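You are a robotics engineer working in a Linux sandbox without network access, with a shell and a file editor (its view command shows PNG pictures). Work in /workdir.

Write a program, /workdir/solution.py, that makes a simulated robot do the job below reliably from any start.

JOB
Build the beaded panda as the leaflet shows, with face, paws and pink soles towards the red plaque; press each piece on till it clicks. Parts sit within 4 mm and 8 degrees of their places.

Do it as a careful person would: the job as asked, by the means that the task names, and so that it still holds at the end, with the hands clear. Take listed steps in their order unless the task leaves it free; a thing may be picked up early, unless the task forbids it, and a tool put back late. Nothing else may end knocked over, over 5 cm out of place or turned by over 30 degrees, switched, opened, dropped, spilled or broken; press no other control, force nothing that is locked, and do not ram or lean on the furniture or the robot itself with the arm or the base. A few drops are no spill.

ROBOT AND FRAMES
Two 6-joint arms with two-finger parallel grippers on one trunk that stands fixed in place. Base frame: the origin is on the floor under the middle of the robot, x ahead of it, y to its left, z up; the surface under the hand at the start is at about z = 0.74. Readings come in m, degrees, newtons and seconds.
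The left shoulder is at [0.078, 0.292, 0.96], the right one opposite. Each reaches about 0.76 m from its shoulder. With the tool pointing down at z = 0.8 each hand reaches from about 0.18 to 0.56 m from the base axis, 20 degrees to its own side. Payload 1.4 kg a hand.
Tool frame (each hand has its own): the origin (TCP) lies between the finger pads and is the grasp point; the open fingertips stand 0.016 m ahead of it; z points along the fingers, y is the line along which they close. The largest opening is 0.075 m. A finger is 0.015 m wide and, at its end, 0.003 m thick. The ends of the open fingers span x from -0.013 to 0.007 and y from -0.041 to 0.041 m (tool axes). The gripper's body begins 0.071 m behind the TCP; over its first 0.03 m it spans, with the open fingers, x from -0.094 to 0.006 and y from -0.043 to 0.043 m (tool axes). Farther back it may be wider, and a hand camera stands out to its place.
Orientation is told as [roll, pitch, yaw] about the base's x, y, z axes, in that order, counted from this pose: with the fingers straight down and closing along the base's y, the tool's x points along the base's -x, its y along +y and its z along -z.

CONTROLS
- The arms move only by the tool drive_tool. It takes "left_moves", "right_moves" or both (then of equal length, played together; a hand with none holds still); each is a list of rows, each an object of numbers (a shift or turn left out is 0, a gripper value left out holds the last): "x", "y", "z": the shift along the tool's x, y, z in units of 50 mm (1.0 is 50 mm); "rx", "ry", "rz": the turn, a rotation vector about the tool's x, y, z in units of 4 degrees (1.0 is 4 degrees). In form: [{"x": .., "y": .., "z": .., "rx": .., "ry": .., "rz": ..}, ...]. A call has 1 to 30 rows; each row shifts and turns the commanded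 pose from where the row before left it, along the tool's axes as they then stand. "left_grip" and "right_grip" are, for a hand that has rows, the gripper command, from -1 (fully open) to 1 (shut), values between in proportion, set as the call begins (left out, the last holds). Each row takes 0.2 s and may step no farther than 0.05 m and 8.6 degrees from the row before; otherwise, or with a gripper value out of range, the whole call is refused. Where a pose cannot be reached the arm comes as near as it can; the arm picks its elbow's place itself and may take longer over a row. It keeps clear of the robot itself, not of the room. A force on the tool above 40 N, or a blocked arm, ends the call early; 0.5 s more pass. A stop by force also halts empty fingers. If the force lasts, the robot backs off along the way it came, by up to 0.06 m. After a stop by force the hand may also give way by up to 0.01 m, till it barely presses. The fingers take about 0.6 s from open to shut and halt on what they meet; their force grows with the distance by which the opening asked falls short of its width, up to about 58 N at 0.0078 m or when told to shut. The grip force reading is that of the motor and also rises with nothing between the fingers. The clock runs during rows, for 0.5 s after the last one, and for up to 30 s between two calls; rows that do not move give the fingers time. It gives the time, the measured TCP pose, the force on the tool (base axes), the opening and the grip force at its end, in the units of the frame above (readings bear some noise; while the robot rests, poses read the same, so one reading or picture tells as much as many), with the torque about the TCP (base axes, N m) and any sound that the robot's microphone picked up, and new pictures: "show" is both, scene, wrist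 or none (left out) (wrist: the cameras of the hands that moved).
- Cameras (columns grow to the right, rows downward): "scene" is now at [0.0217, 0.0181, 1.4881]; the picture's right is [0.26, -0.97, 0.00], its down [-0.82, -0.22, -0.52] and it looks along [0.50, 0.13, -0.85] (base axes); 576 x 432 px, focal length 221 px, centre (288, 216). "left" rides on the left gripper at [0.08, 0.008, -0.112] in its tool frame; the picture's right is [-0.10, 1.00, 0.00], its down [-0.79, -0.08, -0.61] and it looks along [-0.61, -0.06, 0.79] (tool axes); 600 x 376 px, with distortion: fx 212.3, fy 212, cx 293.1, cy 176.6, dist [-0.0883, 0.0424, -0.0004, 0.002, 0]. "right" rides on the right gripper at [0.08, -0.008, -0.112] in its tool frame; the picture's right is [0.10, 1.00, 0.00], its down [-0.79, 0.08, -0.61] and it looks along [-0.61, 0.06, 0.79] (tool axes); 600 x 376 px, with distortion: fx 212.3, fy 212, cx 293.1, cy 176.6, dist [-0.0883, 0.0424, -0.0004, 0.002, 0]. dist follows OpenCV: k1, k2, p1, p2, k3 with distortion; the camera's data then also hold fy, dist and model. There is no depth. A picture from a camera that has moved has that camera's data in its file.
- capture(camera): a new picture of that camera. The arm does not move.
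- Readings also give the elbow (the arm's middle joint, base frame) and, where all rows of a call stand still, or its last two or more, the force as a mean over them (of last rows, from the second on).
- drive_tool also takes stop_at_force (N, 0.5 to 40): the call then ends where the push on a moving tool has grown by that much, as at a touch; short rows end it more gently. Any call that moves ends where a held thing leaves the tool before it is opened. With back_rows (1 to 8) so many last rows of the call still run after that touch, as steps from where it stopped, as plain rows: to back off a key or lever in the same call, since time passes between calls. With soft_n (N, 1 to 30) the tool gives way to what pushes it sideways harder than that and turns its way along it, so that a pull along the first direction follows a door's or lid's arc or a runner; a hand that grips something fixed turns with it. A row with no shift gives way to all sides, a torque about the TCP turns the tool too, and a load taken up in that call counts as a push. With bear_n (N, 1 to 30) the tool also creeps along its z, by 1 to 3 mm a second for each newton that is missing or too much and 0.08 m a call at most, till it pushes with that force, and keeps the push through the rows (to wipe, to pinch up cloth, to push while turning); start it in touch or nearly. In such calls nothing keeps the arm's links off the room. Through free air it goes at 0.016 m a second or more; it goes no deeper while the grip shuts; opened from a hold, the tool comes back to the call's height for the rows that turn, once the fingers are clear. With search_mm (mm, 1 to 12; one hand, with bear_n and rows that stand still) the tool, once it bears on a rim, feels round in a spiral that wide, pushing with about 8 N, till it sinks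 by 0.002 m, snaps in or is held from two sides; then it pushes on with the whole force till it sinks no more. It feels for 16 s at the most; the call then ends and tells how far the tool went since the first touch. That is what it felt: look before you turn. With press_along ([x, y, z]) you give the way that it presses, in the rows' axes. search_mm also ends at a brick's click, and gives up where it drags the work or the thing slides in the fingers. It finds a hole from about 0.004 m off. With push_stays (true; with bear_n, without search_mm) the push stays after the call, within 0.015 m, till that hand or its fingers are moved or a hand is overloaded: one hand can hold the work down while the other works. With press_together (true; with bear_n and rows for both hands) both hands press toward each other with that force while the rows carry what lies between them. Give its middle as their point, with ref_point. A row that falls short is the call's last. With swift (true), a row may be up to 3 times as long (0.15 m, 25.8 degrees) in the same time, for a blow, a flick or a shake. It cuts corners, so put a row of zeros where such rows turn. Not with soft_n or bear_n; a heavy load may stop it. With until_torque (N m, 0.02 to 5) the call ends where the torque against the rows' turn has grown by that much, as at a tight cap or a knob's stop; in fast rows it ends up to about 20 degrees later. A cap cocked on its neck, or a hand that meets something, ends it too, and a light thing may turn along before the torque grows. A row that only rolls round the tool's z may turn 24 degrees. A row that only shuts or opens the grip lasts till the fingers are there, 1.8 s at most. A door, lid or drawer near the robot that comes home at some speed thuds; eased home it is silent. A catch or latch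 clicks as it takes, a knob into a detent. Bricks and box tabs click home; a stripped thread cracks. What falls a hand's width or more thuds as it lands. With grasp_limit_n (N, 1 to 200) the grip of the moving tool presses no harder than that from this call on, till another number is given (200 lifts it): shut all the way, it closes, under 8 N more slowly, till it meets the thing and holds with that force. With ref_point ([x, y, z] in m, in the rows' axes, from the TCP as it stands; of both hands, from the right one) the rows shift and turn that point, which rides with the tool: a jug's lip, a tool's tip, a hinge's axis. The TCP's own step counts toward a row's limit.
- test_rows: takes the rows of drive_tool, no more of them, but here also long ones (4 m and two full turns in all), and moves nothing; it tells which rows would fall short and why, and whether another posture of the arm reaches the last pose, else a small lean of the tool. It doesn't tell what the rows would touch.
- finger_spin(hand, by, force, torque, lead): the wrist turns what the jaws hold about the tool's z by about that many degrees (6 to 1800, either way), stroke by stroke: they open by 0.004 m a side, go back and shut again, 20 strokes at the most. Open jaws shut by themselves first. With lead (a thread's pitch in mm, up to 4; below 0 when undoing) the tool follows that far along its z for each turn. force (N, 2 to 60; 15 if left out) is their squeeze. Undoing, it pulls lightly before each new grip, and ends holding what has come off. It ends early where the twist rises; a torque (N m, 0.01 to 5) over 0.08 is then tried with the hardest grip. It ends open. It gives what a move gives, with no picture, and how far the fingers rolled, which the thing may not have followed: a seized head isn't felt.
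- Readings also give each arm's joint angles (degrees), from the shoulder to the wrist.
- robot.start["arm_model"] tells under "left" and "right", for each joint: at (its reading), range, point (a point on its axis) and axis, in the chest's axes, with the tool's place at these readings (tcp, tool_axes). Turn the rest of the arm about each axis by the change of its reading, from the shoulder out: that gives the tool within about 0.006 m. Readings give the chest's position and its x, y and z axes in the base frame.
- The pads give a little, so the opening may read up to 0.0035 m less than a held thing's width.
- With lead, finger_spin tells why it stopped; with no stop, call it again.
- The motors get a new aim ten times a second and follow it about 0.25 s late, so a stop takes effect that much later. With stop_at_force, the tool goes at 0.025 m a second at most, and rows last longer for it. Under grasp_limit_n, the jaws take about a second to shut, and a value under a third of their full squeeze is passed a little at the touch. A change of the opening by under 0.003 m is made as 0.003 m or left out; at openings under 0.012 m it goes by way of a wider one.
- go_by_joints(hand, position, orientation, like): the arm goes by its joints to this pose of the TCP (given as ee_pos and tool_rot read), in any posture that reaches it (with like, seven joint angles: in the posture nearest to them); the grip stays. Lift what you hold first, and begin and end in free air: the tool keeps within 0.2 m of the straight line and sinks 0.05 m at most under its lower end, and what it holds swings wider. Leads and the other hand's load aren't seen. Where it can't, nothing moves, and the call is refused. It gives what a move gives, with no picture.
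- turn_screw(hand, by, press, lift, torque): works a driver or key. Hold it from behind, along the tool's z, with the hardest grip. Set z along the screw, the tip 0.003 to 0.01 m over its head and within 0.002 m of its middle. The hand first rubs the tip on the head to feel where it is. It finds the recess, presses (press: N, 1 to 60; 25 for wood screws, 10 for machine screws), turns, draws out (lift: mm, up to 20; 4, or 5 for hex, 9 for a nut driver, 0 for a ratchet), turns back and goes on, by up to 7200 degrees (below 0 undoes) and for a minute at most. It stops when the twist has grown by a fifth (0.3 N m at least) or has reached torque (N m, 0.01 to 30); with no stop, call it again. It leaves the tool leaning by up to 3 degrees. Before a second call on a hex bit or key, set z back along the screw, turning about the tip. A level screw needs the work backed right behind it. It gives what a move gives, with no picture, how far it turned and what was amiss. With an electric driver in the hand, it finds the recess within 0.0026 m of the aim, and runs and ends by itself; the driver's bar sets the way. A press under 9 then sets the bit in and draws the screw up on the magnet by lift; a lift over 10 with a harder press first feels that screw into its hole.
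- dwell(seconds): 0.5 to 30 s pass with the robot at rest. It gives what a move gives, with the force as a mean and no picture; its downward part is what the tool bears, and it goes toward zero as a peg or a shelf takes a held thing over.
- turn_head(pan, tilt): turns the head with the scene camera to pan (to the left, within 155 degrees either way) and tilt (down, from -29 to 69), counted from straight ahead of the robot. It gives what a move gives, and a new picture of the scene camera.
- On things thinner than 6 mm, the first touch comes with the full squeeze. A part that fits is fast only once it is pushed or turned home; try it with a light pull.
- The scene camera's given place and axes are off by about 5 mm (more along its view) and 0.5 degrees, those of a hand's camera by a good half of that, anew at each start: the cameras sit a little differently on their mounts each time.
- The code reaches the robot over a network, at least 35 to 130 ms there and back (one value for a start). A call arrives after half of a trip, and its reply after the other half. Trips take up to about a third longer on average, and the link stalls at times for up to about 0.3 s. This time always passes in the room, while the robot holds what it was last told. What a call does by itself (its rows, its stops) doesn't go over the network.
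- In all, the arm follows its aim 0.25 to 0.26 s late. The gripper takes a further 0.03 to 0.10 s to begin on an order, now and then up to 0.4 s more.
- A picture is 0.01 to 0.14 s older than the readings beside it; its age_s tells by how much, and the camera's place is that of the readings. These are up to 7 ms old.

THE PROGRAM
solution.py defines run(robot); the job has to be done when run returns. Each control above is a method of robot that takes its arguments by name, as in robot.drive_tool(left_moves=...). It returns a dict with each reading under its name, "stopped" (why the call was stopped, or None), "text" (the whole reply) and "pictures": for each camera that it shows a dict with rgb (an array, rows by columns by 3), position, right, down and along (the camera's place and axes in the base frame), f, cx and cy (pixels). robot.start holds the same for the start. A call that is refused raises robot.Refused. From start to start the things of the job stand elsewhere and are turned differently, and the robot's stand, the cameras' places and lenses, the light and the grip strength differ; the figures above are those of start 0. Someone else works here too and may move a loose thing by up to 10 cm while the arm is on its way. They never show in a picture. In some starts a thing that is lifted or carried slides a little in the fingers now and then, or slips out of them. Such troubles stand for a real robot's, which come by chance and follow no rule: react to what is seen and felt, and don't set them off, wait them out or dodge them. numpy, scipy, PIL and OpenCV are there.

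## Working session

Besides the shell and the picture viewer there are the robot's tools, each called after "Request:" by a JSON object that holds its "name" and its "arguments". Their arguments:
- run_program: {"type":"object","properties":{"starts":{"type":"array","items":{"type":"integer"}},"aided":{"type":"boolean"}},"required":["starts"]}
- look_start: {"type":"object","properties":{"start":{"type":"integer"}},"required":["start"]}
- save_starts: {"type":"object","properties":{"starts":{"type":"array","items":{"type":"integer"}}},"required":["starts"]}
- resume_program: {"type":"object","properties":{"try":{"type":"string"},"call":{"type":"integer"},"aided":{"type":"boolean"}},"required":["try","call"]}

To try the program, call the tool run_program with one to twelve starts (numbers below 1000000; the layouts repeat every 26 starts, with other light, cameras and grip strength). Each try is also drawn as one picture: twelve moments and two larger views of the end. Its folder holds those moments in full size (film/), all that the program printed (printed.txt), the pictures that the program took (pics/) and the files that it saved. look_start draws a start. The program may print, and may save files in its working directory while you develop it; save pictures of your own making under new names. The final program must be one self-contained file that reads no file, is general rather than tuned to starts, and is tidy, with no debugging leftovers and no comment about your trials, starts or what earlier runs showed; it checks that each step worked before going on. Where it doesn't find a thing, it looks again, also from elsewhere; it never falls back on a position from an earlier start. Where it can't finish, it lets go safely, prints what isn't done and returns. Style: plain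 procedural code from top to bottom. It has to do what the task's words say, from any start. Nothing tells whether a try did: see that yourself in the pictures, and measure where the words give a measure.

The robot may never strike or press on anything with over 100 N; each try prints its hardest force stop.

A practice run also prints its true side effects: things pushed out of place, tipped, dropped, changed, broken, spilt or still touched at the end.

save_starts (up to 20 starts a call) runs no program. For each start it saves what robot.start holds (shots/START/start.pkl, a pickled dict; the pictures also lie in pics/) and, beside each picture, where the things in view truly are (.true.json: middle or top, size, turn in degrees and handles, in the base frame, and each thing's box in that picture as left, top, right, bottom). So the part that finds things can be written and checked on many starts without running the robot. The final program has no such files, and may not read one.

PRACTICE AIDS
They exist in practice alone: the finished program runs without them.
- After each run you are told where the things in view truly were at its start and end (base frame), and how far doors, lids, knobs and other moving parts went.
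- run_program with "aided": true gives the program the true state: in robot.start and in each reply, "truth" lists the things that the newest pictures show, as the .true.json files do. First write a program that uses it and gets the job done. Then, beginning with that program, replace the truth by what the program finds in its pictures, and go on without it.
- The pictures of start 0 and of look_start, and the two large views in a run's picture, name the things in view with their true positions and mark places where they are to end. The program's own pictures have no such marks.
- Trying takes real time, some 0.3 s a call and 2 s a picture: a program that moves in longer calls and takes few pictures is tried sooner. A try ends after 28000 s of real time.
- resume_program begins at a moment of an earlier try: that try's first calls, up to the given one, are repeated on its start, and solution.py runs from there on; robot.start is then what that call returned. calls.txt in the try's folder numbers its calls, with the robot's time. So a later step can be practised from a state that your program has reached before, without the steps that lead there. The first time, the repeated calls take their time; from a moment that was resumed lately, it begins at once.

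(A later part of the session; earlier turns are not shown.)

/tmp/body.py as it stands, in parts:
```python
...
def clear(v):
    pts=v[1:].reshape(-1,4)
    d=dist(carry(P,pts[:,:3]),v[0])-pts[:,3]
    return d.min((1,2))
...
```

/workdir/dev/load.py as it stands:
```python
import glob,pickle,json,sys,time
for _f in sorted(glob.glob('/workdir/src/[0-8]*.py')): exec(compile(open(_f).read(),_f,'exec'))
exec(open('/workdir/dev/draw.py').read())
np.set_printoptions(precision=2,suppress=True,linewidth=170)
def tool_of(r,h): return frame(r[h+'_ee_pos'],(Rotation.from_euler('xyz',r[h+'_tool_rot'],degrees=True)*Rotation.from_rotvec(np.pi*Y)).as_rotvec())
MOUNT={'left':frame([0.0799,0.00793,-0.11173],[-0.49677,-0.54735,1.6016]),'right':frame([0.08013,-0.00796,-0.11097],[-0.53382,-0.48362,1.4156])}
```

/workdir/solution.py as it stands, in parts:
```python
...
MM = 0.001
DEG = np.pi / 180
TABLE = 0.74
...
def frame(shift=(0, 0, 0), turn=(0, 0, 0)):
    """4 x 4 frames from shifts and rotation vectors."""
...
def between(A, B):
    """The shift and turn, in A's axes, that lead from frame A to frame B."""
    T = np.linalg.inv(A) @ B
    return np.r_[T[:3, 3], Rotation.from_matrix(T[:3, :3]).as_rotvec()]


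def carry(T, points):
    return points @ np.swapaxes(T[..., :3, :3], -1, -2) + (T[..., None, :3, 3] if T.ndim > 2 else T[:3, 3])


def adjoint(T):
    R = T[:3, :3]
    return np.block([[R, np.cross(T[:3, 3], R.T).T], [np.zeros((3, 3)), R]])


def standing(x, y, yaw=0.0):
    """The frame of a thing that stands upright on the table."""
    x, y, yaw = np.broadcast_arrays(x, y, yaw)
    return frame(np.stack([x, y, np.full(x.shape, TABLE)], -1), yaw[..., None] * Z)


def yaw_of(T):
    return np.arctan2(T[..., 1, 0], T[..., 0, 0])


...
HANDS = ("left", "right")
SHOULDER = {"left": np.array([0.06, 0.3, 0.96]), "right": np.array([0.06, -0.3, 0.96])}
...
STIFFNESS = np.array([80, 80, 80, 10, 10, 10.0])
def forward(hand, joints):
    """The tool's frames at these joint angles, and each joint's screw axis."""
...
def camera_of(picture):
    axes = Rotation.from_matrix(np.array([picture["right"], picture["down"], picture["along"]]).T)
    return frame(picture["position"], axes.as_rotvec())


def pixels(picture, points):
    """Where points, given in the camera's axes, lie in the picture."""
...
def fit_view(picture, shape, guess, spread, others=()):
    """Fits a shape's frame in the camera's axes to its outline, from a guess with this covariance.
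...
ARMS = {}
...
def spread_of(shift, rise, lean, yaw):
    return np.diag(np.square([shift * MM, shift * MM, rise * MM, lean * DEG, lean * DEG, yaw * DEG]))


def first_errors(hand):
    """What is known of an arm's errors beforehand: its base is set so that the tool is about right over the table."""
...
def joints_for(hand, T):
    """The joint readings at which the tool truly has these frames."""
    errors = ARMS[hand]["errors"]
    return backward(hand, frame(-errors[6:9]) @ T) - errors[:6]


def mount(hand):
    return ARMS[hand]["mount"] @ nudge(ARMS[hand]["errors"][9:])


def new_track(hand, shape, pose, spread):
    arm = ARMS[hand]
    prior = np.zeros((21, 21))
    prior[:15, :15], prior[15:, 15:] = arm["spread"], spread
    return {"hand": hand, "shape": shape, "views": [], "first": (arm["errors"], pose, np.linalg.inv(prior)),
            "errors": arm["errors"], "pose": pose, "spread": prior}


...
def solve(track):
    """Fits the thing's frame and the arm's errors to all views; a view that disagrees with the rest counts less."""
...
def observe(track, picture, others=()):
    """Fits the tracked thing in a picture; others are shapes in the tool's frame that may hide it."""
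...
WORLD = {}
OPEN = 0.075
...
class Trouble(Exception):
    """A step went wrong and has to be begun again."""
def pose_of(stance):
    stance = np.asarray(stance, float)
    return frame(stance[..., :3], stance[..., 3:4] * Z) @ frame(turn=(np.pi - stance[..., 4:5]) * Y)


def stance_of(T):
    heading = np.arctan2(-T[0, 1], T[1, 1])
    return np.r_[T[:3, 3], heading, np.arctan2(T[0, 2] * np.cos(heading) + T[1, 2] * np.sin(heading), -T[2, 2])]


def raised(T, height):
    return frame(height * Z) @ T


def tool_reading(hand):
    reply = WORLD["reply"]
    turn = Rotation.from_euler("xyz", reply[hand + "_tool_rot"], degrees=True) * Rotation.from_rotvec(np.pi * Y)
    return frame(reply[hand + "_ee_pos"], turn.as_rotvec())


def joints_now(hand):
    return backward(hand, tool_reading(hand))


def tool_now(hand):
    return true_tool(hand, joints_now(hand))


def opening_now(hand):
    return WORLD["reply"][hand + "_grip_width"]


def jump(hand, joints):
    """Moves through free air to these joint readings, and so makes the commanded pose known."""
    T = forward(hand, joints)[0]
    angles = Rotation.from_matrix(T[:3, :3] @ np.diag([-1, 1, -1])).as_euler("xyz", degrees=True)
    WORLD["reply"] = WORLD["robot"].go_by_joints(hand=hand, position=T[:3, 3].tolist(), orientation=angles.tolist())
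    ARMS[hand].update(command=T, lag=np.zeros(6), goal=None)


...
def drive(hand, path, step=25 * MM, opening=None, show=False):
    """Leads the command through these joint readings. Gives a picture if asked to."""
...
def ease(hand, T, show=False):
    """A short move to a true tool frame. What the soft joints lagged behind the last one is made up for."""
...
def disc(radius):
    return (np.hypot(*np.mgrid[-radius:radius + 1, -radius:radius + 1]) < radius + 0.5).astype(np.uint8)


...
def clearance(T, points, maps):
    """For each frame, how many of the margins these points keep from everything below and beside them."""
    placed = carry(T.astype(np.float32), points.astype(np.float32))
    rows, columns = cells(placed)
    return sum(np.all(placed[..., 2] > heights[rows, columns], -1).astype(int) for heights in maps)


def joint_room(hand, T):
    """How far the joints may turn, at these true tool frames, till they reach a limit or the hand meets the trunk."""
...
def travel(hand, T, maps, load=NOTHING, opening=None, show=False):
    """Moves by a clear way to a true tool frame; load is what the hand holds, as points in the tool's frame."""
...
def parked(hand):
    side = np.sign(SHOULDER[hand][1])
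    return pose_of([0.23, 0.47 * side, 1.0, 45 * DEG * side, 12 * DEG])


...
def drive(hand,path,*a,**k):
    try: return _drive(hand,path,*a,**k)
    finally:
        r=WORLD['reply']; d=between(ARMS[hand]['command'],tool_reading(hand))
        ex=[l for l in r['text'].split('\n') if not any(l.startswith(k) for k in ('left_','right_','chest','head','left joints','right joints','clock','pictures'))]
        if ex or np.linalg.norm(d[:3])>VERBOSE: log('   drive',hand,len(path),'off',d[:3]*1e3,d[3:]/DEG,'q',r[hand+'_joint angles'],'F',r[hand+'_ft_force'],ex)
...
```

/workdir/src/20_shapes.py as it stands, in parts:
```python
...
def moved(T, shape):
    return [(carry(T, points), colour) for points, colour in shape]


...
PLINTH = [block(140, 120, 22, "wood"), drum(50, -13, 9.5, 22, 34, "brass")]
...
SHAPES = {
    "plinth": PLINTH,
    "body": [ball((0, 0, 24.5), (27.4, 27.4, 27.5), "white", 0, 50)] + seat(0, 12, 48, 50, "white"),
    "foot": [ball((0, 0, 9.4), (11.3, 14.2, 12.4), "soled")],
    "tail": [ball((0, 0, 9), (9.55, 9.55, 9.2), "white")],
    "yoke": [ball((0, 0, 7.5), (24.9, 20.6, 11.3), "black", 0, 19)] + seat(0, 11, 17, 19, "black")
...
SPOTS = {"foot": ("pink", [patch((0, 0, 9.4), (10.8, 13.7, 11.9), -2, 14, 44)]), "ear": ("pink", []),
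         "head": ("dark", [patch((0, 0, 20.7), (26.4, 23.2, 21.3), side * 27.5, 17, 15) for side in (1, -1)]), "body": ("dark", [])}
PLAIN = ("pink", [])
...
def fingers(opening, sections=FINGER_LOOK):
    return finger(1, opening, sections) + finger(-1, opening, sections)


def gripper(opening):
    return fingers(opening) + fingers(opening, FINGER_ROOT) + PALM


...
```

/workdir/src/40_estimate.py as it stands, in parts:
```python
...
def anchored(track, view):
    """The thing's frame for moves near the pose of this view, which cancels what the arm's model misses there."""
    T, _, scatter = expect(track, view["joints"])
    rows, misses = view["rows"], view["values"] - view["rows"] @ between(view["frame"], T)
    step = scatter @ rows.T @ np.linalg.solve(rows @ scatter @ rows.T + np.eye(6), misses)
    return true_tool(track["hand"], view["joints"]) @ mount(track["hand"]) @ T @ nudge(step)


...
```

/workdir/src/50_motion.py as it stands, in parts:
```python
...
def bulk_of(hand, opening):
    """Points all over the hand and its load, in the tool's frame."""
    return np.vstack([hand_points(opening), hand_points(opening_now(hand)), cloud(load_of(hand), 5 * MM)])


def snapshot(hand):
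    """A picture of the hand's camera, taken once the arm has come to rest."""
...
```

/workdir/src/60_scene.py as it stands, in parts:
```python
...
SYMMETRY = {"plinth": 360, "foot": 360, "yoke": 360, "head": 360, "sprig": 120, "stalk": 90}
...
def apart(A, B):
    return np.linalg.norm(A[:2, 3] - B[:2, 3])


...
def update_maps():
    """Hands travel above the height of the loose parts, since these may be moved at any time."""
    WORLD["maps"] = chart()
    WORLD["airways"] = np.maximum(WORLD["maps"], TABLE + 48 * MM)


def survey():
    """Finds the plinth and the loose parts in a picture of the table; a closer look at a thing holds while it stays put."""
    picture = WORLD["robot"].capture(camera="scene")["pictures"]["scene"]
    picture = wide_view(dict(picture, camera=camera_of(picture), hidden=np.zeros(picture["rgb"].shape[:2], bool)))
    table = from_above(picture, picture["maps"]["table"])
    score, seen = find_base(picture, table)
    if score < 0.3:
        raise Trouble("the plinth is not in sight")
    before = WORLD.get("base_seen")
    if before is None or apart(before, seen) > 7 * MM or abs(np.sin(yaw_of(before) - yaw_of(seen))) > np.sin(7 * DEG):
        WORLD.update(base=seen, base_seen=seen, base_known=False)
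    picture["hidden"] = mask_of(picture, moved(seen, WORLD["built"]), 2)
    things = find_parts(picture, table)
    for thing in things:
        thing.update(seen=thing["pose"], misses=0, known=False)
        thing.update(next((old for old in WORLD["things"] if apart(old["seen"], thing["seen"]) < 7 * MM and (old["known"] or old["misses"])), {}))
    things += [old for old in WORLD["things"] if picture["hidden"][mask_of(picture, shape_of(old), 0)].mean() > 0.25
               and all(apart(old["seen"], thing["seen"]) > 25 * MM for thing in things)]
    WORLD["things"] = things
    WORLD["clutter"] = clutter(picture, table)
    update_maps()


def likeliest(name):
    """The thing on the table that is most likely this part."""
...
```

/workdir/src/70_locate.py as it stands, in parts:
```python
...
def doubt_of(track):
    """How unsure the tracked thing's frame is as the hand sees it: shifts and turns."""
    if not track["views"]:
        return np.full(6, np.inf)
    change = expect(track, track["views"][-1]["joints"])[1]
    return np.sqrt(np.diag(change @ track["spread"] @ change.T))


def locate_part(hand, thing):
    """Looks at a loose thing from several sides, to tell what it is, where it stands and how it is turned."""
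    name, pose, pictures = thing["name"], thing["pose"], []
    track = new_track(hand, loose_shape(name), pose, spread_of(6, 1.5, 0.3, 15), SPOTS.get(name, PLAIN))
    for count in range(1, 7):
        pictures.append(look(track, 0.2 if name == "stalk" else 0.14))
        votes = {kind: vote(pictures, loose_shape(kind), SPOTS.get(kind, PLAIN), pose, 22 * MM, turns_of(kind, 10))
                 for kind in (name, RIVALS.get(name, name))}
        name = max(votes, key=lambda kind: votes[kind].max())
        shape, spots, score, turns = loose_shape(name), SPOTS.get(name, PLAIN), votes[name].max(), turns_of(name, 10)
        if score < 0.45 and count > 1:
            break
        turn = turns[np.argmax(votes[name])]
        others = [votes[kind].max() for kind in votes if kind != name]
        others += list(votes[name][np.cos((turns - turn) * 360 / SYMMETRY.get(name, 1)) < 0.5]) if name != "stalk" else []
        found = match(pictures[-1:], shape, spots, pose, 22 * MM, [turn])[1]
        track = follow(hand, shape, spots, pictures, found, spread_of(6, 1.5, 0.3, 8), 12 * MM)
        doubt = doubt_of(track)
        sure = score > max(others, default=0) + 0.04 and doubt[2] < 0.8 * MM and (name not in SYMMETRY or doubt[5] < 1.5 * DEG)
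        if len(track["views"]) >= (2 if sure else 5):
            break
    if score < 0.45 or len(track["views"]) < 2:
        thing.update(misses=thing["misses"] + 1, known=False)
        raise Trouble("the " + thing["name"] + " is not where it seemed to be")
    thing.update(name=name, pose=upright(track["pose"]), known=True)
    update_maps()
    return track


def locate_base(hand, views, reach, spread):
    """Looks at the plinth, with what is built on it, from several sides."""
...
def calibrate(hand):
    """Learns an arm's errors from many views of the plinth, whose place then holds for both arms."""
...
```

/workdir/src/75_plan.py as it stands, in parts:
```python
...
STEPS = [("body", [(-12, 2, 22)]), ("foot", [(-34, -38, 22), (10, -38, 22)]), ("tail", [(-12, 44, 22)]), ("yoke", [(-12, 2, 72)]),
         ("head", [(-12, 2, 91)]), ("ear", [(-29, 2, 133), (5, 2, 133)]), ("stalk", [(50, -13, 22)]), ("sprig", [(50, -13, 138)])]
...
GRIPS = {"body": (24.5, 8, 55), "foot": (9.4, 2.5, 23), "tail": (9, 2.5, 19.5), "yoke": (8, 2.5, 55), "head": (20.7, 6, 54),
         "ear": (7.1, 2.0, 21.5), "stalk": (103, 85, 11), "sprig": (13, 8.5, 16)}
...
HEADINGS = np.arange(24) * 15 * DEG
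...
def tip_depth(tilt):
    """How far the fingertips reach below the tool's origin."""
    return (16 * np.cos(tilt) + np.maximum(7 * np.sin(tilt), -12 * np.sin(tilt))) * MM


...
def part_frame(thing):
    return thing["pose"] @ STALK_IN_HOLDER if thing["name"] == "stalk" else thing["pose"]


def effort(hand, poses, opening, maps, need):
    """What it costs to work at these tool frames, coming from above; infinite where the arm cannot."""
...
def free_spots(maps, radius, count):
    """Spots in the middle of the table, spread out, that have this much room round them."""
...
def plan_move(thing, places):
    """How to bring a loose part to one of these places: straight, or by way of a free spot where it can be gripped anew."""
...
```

```bash
cd /workdir; sed -i 's/^FINGER_SOLID = .*/FINGER_SOLID = [(16, -6, 7.5, 2.5), (-12, -26, 8, 7), (-50, -60, 9, 21), (-71, -90, 9, 23)]/' src/20_shapes.py
sed -i 's/-12 \* np.sin(tilt))) \* MM/-6 * np.sin(tilt))) * MM/' src/75_plan.py
python3 - <<'E'
p='/workdir/src/60_scene.py'; s=open(p).read()
s=s.replace('''    WORLD["things"] = things
''','''    WORLD.update(things=things, tabletop=cv2.morphologyEx((table > 0.5).astype(np.uint8), cv2.MORPH_CLOSE, disc(25)) > 0)
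''')
open(p,'w').write(s)
p='/workdir/src/70_locate.py'; s=open(p).read()
s=s.replace('''found, spread_of(6, 1.5, 0.3, 8), 12 * MM)''','''found, spread_of(6, 1.5, 0.3, 8 if name in SYMMETRY else 0.5), 12 * MM)''')
open(p,'w').write(s)
E
cat > src/80_handle.py <<'E'


# ---------------------------------------------------------------- handling the parts

def height_over(hand, T):
    return tool_now(hand)[2, 3] - T[2, 3]


def hover_over(hand, T, opening=None):
    """Travels to the lowest clear place straight over a tool frame."""
    poses = raised(T, np.arange(30, 160, 4)[:, None] * MM)
    kept = clearance(raised(poses, -8 * MM), bulk_of(hand, opening or opening_now(hand)), WORLD["airways"])
    travel(hand, poses[np.argmax(np.minimum(kept, 3))], opening)


def sink(hand, T, height, step=12 * MM):
    """Lets the hand down gently, straight over a tool frame, to this height. Tells whether it got there."""
    start = height_over(hand, T)
    for level in np.linspace(start, height, int(max(start - height, 0) / step) + 2)[1:]:
        ease(hand, raised(T, level))
        if height_over(hand, T) > level + 3 * MM + step / 4:
            return False
    return True


def settle(hand, T):
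    """Corrects the hand's place till it is at a true tool frame."""
    for _ in range(4):
        if np.linalg.norm(between(tool_now(hand), T)[:3]) < 0.6 * MM:
            break
        ease(hand, T)


def rise(hand, height):
    T = tool_now(hand)
    ARMS[hand].update(lag=np.zeros(6), goal=None)
    drive(hand, list(joints_for(hand, raised(T, np.linspace(0, height, 4)[1:, None]))), 8 * MM)


def grip(hand, opening):
    drive(hand, [], opening=opening)


def update(track, picture, what):
    """Adds a view to a track, and gives the thing's frame as it lies from there."""
    view = observe(track, picture)
    if view["match"] < 0.45:
        raise Trouble("the " + what + " has been moved")
    track["views"].append(view)
    solve(track)
    return anchored(track, view)


def fit_load(hand, picture, sizes):
    """Fits the held part, which may have moved by about so many mm and degrees, in the tool's axes, about where it is gripped."""
    held = ARMS[hand]["held"]
    pads = np.linalg.inv(mount(hand) @ held["frame"])
    pads[:3, 3] = GRIPS[held["name"]][0] * MM * Z
    spread = adjoint(pads) @ np.diag(np.square(sizes * np.repeat([MM, DEG], 3))) @ adjoint(pads).T
    if held["name"] not in SYMMETRY or held["name"] == "stalk":
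        spread[5] = spread[:, 5] = 0
    hiding = moved(np.linalg.inv(mount(hand)), gripper(picture["opening"]))
    return fit_view(picture, SHAPES[held["name"]], held["frame"], spread + np.eye(6) * 1e-9, hiding, SPOTS.get(held["name"], PLAIN))


def check_load(hand, picture):
    """Makes sure that the held part has not slid in the fingers."""
    held = ARMS[hand]["held"]
    if abs(picture["opening"] - held["opening"]) > 4 * MM:
        raise Trouble("the " + held["name"] + " has slipped from the fingers")
    view = fit_load(hand, picture, np.array([3, 0.5, 3, 1, 4, 2]))
    marks = np.array([0, GRIPS[held["name"]][0] * MM])[:, None] * Z
    slid = np.abs(pixels(picture, carry(view["frame"], marks)) - pixels(picture, carry(held["frame"], marks))).max()
    if view["match"] > 0.4 and slid > 2.0:
        held["frame"] = view["frame"]
        raise Trouble("the " + held["name"] + " has slid in the fingers")


def pick_up(hand, thing, track, grasp):
    """Grips a located part, lifts it, and finds how it sits in the hand."""
    name, width = thing["name"], GRIPS[thing["name"]][2] * MM
    part = part_frame(dict(thing, pose=track["pose"]))
    hover_over(hand, part @ grasp, min(width + 14 * MM, OPEN))
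    for height in (16 * MM, 0):
        part = part_frame(dict(thing, pose=update(track, snapshot(hand), name)))
        if not sink(hand, part @ grasp, height):
            raise Trouble("the fingers met something on the way to the " + name)
    settle(hand, part @ grasp)
    grip(hand, 0)
    if abs(opening_now(hand) - width + 2 * MM) > max(0.2 * width, 4.5 * MM):
        grip(hand, min(width + 14 * MM, OPEN))
        raise Trouble("the fingers did not close on the " + name)
    sits = np.linalg.inv(tool_now(hand)) @ part
    sits[1, 3] -= carry(sits, GRIPS[name][0] * MM * Z)[1]
    held = ARMS[hand]["held"] = {"name": name, "frame": np.linalg.inv(mount(hand)) @ sits, "opening": opening_now(hand)}
    WORLD["things"] = [other for other in WORLD["things"] if other is not thing] + [dict(thing, name="holder")] * (name == "stalk")
    update_maps()
    rise(hand, 40 * MM if name == "stalk" else 15 * MM)
    view = fit_load(hand, snapshot(hand), np.array([1, 0.7, 1, 1, 1, 4]))
    held["frame"] = view["frame"]


def holding_at(hand, T):
    """The tool's frame at which the held part has this frame."""
    return T @ np.linalg.inv(mount(hand) @ ARMS[hand]["held"]["frame"])


def let_go(hand):
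    """Takes the load off the fingers, opens them and rises clear."""
    drive(hand, [joints_now(hand)], 15 * MM)
    grip(hand, min(ARMS[hand]["held"]["opening"] + 10 * MM, OPEN))
    ARMS[hand]["held"] = None
    rise(hand, 30 * MM)


def put_down(hand, pose):
    """Sets the held part on the table."""
    name, T = ARMS[hand]["held"]["name"], holding_at(hand, pose)
    hover_over(hand, T)
    if sink(hand, T, 8 * MM):
        sink(hand, T, -14 * MM, 3 * MM)
    let_go(hand)
    WORLD["things"].append({"name": name, "pose": pose, "seen": pose, "known": True, "misses": 0, "scores": {name: 1}})
    update_maps()


def pushing(hand, joints, point, force):
    """The command that makes the soft joints push straight down at a point with this force."""
    return joints - force * (adjoint(frame(-point)) @ forward(hand, joints)[1])[2] / STIFFNESS


def press(hand, point, forces):
    """Presses down harder and harder till there is a click. Tells whether there was one."""
    joints, WORLD["clicked"] = joints_now(hand), False
    for force in forces:
        drive(hand, [pushing(hand, joints, point, force)], 8 * MM)
        if WORLD["clicked"]:
            break
    ARMS[hand].update(lag=np.zeros(6), goal=None)
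    return WORLD["clicked"]


def press_on(hand, target):
    """Brings the held part to its place on the plinth, feels its way onto the peg and presses it home."""
    name = ARMS[hand]["held"]["name"]
    mouth = (12 if name == "stalk" else 8) * MM
    track = locate_base(hand, 2, 20 * MM, spread_of(3, 1, 0.2, 2))[0]
    hover_over(hand, holding_at(hand, track["pose"] @ target))
    for height in (mouth + 10 * MM, mouth + 4 * MM):
        picture = snapshot(hand)
        check_load(hand, picture)
        place = update(track, picture, "plinth") @ target
        sink(hand, holding_at(hand, place), height, 8 * MM)
    heading = stance_of(tool_now(hand))[3]
    for ahead, aside in [(0, 0), (2, 0), (-2, 0), (0, 2), (0, -2), (3.5, 2), (-3.5, -2), (3.5, -2), (-3.5, 2)]:
        T = frame(carry(frame(turn=heading * Z), np.array([ahead, aside, 0]) * MM)) @ holding_at(hand, place)
        settle(hand, raised(T, mouth + 3 * MM))
        sink(hand, T, -2 * MM, 2 * MM)
        if press(hand, place[:3, 3], [5]) or (height_over(hand, T) < mouth - 2.5 * MM and press(hand, place[:3, 3], [12, 18, 23, 28, 33])):
            WORLD["built"] = WORLD["built"] + moved(target, SHAPES[name])
            let_go(hand)
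            return update_maps()
        drive(hand, [joints_now(hand)], 15 * MM)
        ease(hand, raised(T, mouth + 4 * MM))
    raise Trouble("the " + name + " does not go on")
E
cat > src/90_main.py <<'E'


# ---------------------------------------------------------------- the job

def park(hand):
    if np.linalg.norm(between(tool_now(hand), parked(hand))[:3]) > 30 * MM:
        travel(hand, parked(hand), None if ARMS[hand]["held"] else OPEN)


def clear_hands():
    """Parks both hands and looks at the table; a part that a hand still holds is put down first."""
    for hand in HANDS:
        held = ARMS[hand]["held"]
        if held and opening_now(hand) < held["opening"] - 4 * MM:
            ARMS[hand]["held"] = None
        park(hand)
    survey()
    for hand in HANDS:
        if ARMS[hand]["held"]:
            put_down(hand, resting_place(hand))
            park(hand)


def resting_place(hand):
    """Where, and turned how, the held part is most easily put down."""
    poses = np.array([[standing(*spot[:2], turn) for turn in HEADINGS] for spot in free_spots(WORLD["maps"], 45 * MM, 12)]).reshape(-1, 4, 4)
    costs = effort(hand, holding_at(hand, poses), opening_now(hand) + 10 * MM, WORLD["maps"], 2)
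    if not np.isfinite(costs).any():
        raise Trouble("no room to put a part down")
    return poses[np.argmin(costs)]


def add_part(name, places):
    """Takes one part a move nearer to one of these places. Gives the place, once the part is on."""
    thing = likeliest(name)
    if thing is None:
        raise Trouble("no " + name + " in sight")
    plan = plan_move(thing, places)
    hand = plan["hand"] if np.isfinite(plan["cost"]) else min(HANDS, key=lambda hand: np.linalg.norm(thing["pose"][:3, 3] - SHOULDER[hand]))
    if not ARMS[hand]["calibrated"]:
        calibrate(hand)
    track = locate_part(hand, thing)
    if thing["name"] != name:
        return None
    plan = plan_move(thing, places)
    if not np.isfinite(plan["cost"]):
        thing["misses"] += 1
        raise Trouble("no way to move the " + name)
    if plan["hand"] != hand:
        return None
    pick_up(hand, thing, track, plan["grasp"])
    if plan["place"] is None:
        put_down(hand, plan["target"])
    else:
        press_on(hand, plan["target"])
    return plan["place"]


def begin(robot):
    WORLD.update(robot=robot, reply=robot.start, clicked=False, things=[], built=PLINTH)
    for hand in HANDS:
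        ARMS[hand] = dict(first_errors(hand), mount=np.linalg.inv(tool_reading(hand)) @ camera_of(robot.start["pictures"][hand]),
                          held=None, calibrated=False)
        jump(hand, joints_for(hand, parked(hand)))
    robot.turn_head(pan=10, tilt=57)


def run(robot):
    begin(robot)
    for name, places in STEPS:
        places = list(places)
        for _ in range(12 * len(places)):
            try:
                clear_hands()
                place = add_part(name, places)
                places = [other for other in places if other != place]
            except Trouble as trouble:
                print(trouble)
            if not places:
                break
        if places:
            print("Not done: the", name, "and the steps after it.")
            break
    clear_hands()
E
cat > dev/aid.py <<'E'


import pickle,time,traceback
np.set_printoptions(precision=1,suppress=True,linewidth=190)
OUT=open('out.txt','w')
def log(*a):
    _print('%6.1f'%WORLD['reply']['clock'],*a,file=OUT); OUT.flush()
_print=print
def print(*a):
    _print(*a); log('PRINT',*a)
NAME={'panda body':'body','panda shoulder yoke':'yoke','panda head':'head','panda ear':'ear','panda foot':'foot','panda tail':'tail','bamboo stalk':'stalk','bamboo sprig':'sprig','panda plinth':'plinth'}
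OFF={'yoke':(0,8.5),'head':(0,2.3),'sprig':(-6.5,0)}
def true_pose(t): return frame([*t['centre'][:2],t['foot_top_z'][0]],t['yaw']*DEG*Z)@frame(np.r_[OFF.get(NAME[t['name']],(0,0)),0]*MM)
def truth_near(name,T):
    c=[t for t in WORLD['reply'].get('truth',[]) if NAME.get(t['name'])==name]
    if not c: return ''
    t=min(c,key=lambda t:apart(true_pose(t),T)); P=true_pose(t); sym=SYMMETRY.get(name,1)
    return 'TRUE-est %s yaw %.1f tilt %s'%((P[:3,3]-T[:3,3])*1e3,((yaw_of(P)-yaw_of(T))/DEG+sym/2)%sym-sym/2,t['tilt'])
def show(T): return '%s yaw %.1f'%(T[:3,3]*1e3,yaw_of(T)/DEG)
def wrapped(name,after=None,before=None):
    f=globals()[name]
    def g(*a,**k):
        if before: before(*a,**k)
        r=f(*a,**k)
        if after: after(r,*a,**k)
        return r
    globals()[name]=g
VERBOSE=0.02
FINE=False
def _sent(r,hand,rows,**k):
    ex=[l for l in r['text'].split('\n') if not any(l.startswith(k) for k in ('left_','right_','chest','head','left joints','right joints','clock','pictures'))]
    if ex: log('   send',hand,len(rows),ex,'F',r[hand+'_ft_force'],'w',r[hand+'_grip_width'])
wrapped('send',_sent)
def _pic(): return max([int(f[:3]) for f in __import__('os').listdir('pics')],default=0) if __import__('os').path.isdir('pics') else 0
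wrapped('survey',lambda r:log('survey base',show(WORLD['base_seen']),' '.join('%s%s(%d,%d)%.2f'%(t['name'],'!'*t['known'],*t['pose'][:2,3]*1e3,max(t['scores'].values())) for t in WORLD['things'])))
wrapped('calibrate',lambda r,h:log('calibrated',h,ARMS[h]['errors'][:6]/DEG,ARMS[h]['errors'][6:12]*1e3,ARMS[h]['errors'][12:]/DEG))
wrapped('locate_part',lambda tr,h,t:log('located',h,t['name'],show(tr['pose']),'doubt',doubt_of(tr)/np.repeat([MM,DEG],3),[(round(v['match'],2),round(v['strain'])) for v in tr['views']],truth_near(t['name'],tr['pose'])))
wrapped('locate_base',lambda r,h,*a:log('base',h,show(r[0]['pose']),len(r[1]),[(round(v['match'],2),round(v['strain'])) for v in r[0]['views']],truth_near('plinth',r[0]['pose'])))
wrapped('plan_move',lambda p,t,*a:log('plan',t['name'],p['hand'],'%.1f'%p['cost'],p['place'],'grasp',stance_of(p['grasp'])[3:]/DEG,show(p['target'])))
wrapped('update',lambda T,tr,pic,what:log('   update',what,show(T),'vs track',(T[:3,3]-tr['pose'][:3,3])*1e3,'match %.2f n %d strain %.0f'%(tr['views'][-1]['match'],tr['views'][-1]['points'],tr['views'][-1]['strain']),truth_near(what,T)))
def _load(v,h,pic,sz):
    H=ARMS[h]['held']; d=between(H['frame'],v['frame']); R=(mount(h)@H['frame'])[:3,:3]
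    log('   load',H['name'],'w %.1f'%(pic['opening']*1e3),'shift(tool)',R@d[:3]*1e3,'turn(tool)',R@d[3:]/DEG,'match %.2f n %d'%(v['match'],v['points']),truth_near(H['name'],pic['camera']@v['frame']))
wrapped('fit_load',_load)
wrapped('sink',lambda r,h,T,z,*a:log('   sink to %.1f'%(z*1e3),r,'off',(tool_now(h)[:3,3]-T[:3,3])*1e3,'F',WORLD['reply'][h+'_ft_force']))
_press=press
def press(hand,point,forces):
    T0=tool_now(hand); d=drive
    def dd(*a,**k):
        d(*a,**k); log('      press moved',(tool_now(hand)[:3,3]-T0[:3,3])*1e3,between(T0,tool_now(hand))[3:]/DEG,'part z %.1f'%(((tool_now(hand)@mount(hand)@ARMS[hand]['held']['frame'])[2,3]-point[2])*1e3 if ARMS[hand]['held'] else 0),'F',WORLD['reply'][hand+'_ft_force'],WORLD['clicked'])
    globals()['drive']=dd
    try: return _press(hand,point,forces)
    finally: globals()['drive']=d
wrapped('put_down',lambda r,h,p:log('put down',show(p)))
wrapped('press_on',lambda r,h,p:log('PRESSED ON',show(p)))
_run=run
def run(robot):
    try: _run(robot)
    except Exception:
        log(traceback.format_exc()); raise
E
cat > /tmp/e2.py <<'E'
def run(robot):
  try:
    begin(robot); survey(); h='left'; calibrate(h)
    spot=min(free_spots(WORLD['maps'],55*MM,10),key=lambda s:np.linalg.norm(s[:2]-WORLD['base'][:2,3])+abs(np.linalg.norm(s[:2]-SHOULDER[h][:2])-0.38)); log('spot',spot*1e3)
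    b=np.arctan2(*(spot-SHOULDER[h])[1::-1])
    for tilt in (-20,-10,0,10,20,30,40,50):
        T=pose_of([*spot[:2],TABLE+0.016,b,tilt*DEG])
        if joint_room(h,T)<3*DEG: continue
        hover_over(h,T,0.02); tr=new_track(h,PLINTH,WORLD['base'],spread_of(2,0.2,0.05,2)); 
        sink(h,T,8*MM); sink(h,T,-14*MM,2*MM); press(h,T[:3,3],[4]); log('TOUCH tilt',tilt,'tcp height %.1f'%((tool_now(h)[2,3]-TABLE)*1e3),stance_of(tool_now(h))[4]/DEG)
        drive(h,[joints_now(h)]); rise(h,0.03)
    for name,places in STEPS[:2]:
        places=list(places)
        for _ in range(4):
            try:
                clear_hands(); p=add_part(name,places); places=[o for o in places if o!=p]
            except Trouble as t: print(t)
            if not places: break
    clear_hands()
  except Exception:
    log(traceback.format_exc()); raise
E
cat src/*.py dev/aid.py /tmp/e2.py > solution.py; python3 -c "
import ast;ast.parse(open('solution.py').read())"; sed -i 's/\[0-8\]\*/[0-9]*/' dev/load.py; (OMP_NUM_THREADS=1 python3 /tmp/t3.py 0 > /tmp/o0 2>&1 & OMP_NUM_THREADS=1 python3 /tmp/t3.py 1 > /tmp/o1 2>&1; wait); cat /tmp/o0 /tmp/o1 | sort -n
```

```text
 0 (444,236,  13) bo:l0 fo:l7 fo:l7 ta:l2 yo:r5>l0 he:l1 ea:l2 ea:r5>l1 st:l0 sp:l0 3s
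 1 (501, 23,-102) bo:l0 fo:l9>l3 fo:l4 ta:PLACElinf yo:r1 he:l4 ea:l1 ea:r1 st:r0 sp:l1 2s
 2 (558,170,-133) bo:l0 fo:l7>l5 fo:l9>l4 ta:PLACElinf yo:r4>l0 he:l0 ea:l1 ear:none st:l1 sp:l1 3s
 3 (406,110, -76) bo:l0 fo:r5 fo:l5 ta:l3 yo:l0 he:l3 ea:l1 ea:l4 st:r0 sp:l0 2s
 4 (468, 47,  15) bo:l0 fo:l10>r5 fo:l19>l9 ta:l3 yo:r1 he:l1 ea:l1 ea:l4 st:r2 sp:l1 3s
 5 (477, 48, -89) bo:l0 fo:l10>l3 fo:r13>l4 ta:r10>l6 yo:r9>l0 he:l0 ea:r2 ea:l1 st:r0 sp:r2 3s
 6 (561,109, -94) bo:l0 fo:l9>l4 fo:r5 ta:PLACElinf yo:l4 he:l0 ea:l2 ea:l3 st:l1 sp:l1 2s
 7 (509, 72,  86) bo:l0 fo:l12 fo:r16>l12 ta:r3 yo:l0 he:l2 ea:r1 ea:l1 st:l2 sp:l2 2s
 8 (489,223,-102) bo:l0 fo:l7>l4 fo:l6 ta:l2 yo:l0 he:l2 ea:l2 ea:l1 st:l0 sp:l1 2s
 9 (533,168, -89) bo:l0 fo:l4 fo:r6 ta:PLACElinf yo:r4>l0 he:l1 ea:l1 ea:l2 st:r2 sp:l1 2s
10 (549,205,  94) bo:l0 fo:l12 fo:l21>l12 ta:l4 yo:l0 he:l1 ea:l1 ea:l3 st:l2 sp:l0 2s
11 (448, 60, 100) bo:l0 fo:l6 fo:r14>l9 ta:r3 yo:r3 he:l2 ea:r1 ea:l2 st:r2 sp:r1 2s
12 (535,130, -89) bo:l0 fo:l4 fo:l3 ta:PLACElinf yo:r5>l0 he:l2 ea:l1 ea:r7>l1 st:l0 sp:r2 1s
13 (590, 99,-175) bo:l1 fo:l4 fo:r14>l10 ta:Xlinf yo:l7 he:l3 ea:r6>l2 ea:l3 st:r3 sp:l0 3s
14 (452, 19,-135) bo:l0 fo:r5 fo:l4 ta:r9 yo:r4>l0 he:l0 ea:l1 ea:r2 st:r0 sp:r0 2s
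15 (530,176, -58) bo:l1 fo:l5 fo:l4 ta:l10>l5 yo:r4>l0 he:l3 ea:l1 ea:l1 st:l3 sp:l1 2s
16 (445, 10, -13) bo:r2 fo:l8 fo:l8>r4 ta:l2 yo:l4>l0 he:r2 ea:r1 ea:r2 st:r0 sp:r0 2s
17 (509,160,   3) bo:l0 fo:l6 fo:r11>l6 ta:l2 yo:l0 he:l3 ea:l2 ea:l2 st:l0 sp:l2 2s
18 (475,261,  25) bo:l0 fo:l6 fo:l6 ta:l3 yo:r4>l0 he:l2 ea:l1 ea:l1 st:l0 sp:l7 2s
19 (404,217, -87) bo:l0 fo:l4 fo:r8>l5 ta:l3 yo:l0 he:l0 ea:l1 ea:l1 st:l0 sp:l3 2s
20 (379,159, 170) bo:l0 fo:l6 fo:l5 ta:l2 yo:l5 he:l1 ea:l1 ea:l2 st:r1 sp:l0 2s
21 (500, 91, -15) bo:l0 fo:l6 fo:l9>r4 ta:l3 yo:r4>l0 he:l0 ea:l1 ear:none st:r2 sp:l1 2s
22 (347,135,  96) bo:l0 fo:l11>l6 fo:r10>l6 ta:l12>r8 yo:r0 he:l1 ea:r1 ea:l2 st:r1 sp:l1 3s
23 (479,185,-165) bo:l0 fo:l3 fo:l4 ta:l7>l2 yo:l0 he:l0 ea:l1 ea:l1 st:l1 sp:r2 1s
24 (559, 94, -33) bo:l0 fo:r6 fo:l8>r4 ta:r12>l7 yo:r6>r2 he:l2 ea:l1 ea:l1 st:l3 sp:l5 2s
25 (539, 75, -82) bo:l0 fo:l3 fo:l8>l4 ta:PLACElinf yo:r2 he:l1 ea:l1 ea:l2 st:r1 sp:l1 1s
```

Request:
{"name": "run_program", "arguments": {"starts": [17,0], "aided": true}}

```text
start 17: the program ran to its end; ended at 592 s after 398 calls; force stops 0; side effects: none; picture: runs/020_start17/film.png
truly, at the start (base frame, m): panda plinth middle [0.509, 0.16, 0.757], turned 3.0 degrees; panda body middle [0.281, 0.019, 0.769], turned 158.0 degrees; panda shoulder yoke middle [0.457, -0.009, 0.753], turned -23.0 degrees; panda head middle [0.586, 0.285, 0.765], turned 171.0 degrees; panda ear middle [0.569, 0.059, 0.749], turned -155.0 degrees; panda foot middle [0.287, 0.285, 0.751], turned -178.0 degrees; panda ear middle [0.421, -0.145, 0.749], turned 173.0 degrees; panda foot middle [0.371, -0.008, 0.751], turned -124.0 degrees; panda tail middle [0.374, 0.139, 0.749], turned 45.0 degrees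; bamboo stalk middle [0.367, -0.078, 0.808], turned -115.0 degrees; bamboo sprig middle [0.587, -0.035, 0.753], turned 72.0 degrees; stalk holder middle [0.367, -0.078, 0.755], turned -115.0 degrees; sample sign middle [0.665, 0.348, 0.757], turned -84.0 degrees
truly, at the end (base frame, m): panda plinth middle [0.508, 0.158, 0.757], turned 3.0 degrees; panda body middle [0.281, 0.019, 0.769], turned 158.0 degrees; panda shoulder yoke middle [0.457, -0.009, 0.753], turned -23.0 degrees; panda head middle [0.586, 0.285, 0.765], turned 171.0 degrees; panda ear middle [0.569, 0.059, 0.749], turned -155.0 degrees; panda foot middle [0.52, 0.121, 0.773], turned 2.0 degrees; panda ear middle [0.421, -0.145, 0.749], turned 173.0 degrees; panda foot middle [0.476, 0.119, 0.773], turned 2.0 degrees; panda tail middle [0.374, 0.139, 0.749], turned 45.0 degrees; bamboo stalk middle [0.367, -0.078, 0.808], turned -115.0 degrees; bamboo sprig middle [0.587, -0.035, 0.753], turned 72.0 degrees
the body has been moved
the body has been moved
the body has been moved
the body has been moved

start 0: the program ran to its end; ended at 484 s after 355 calls; force stops 0; side effects: none; picture: runs/020_start0/film.png
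truly, at the start (base frame, m): panda plinth middle [0.444, 0.236, 0.757], turned 14.0 degrees; panda body middle [0.576, 0.165, 0.769], turned -11.0 degrees; panda shoulder yoke middle [0.575, -0.123, 0.753], turned 78.0 degrees; panda head middle [0.59, 0.33, 0.765], turned -121.0 degrees; panda ear middle [0.574, -0.017, 0.749], turned -149.0 degrees; panda foot middle [0.399, 0.076, 0.751], turned -150.0 degrees; panda ear middle [0.509, -0.204, 0.749], turned 151.0 degrees; panda foot middle [0.3, 0.157, 0.751], turned -66.0 degrees; panda tail middle [0.444, 0.385, 0.749], turned -59.0 degrees; bamboo stalk middle [0.393, -0.114, 0.808], turned -60.0 degrees; bamboo sprig middle [0.502, 0.038, 0.753], turned -152.0 degrees; stalk holder middle [0.393, -0.114, 0.755], turned -60.0 degrees
truly, at the end (base frame, m): panda plinth middle [0.444, 0.236, 0.757], turned 14.0 degrees; panda body middle [0.432, 0.235, 0.791], turned 2.0 degrees; panda shoulder yoke middle [0.575, -0.123, 0.753], turned 78.0 degrees; panda head middle [0.59, 0.33, 0.765], turned -121.0 degrees; panda foot middle [0.42, 0.192, 0.773], turned 11.0 degrees; panda ear middle [0.509, -0.204, 0.749], turned 151.0 degrees; panda foot middle [0.462, 0.203, 0.773], turned 14.0 degrees; bamboo stalk middle [0.393, -0.114, 0.808], turned -60.0 degrees; bamboo sprig middle [0.502, 0.038, 0.753], turned -152.0 degrees
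the fingers met something on the way to the body
```

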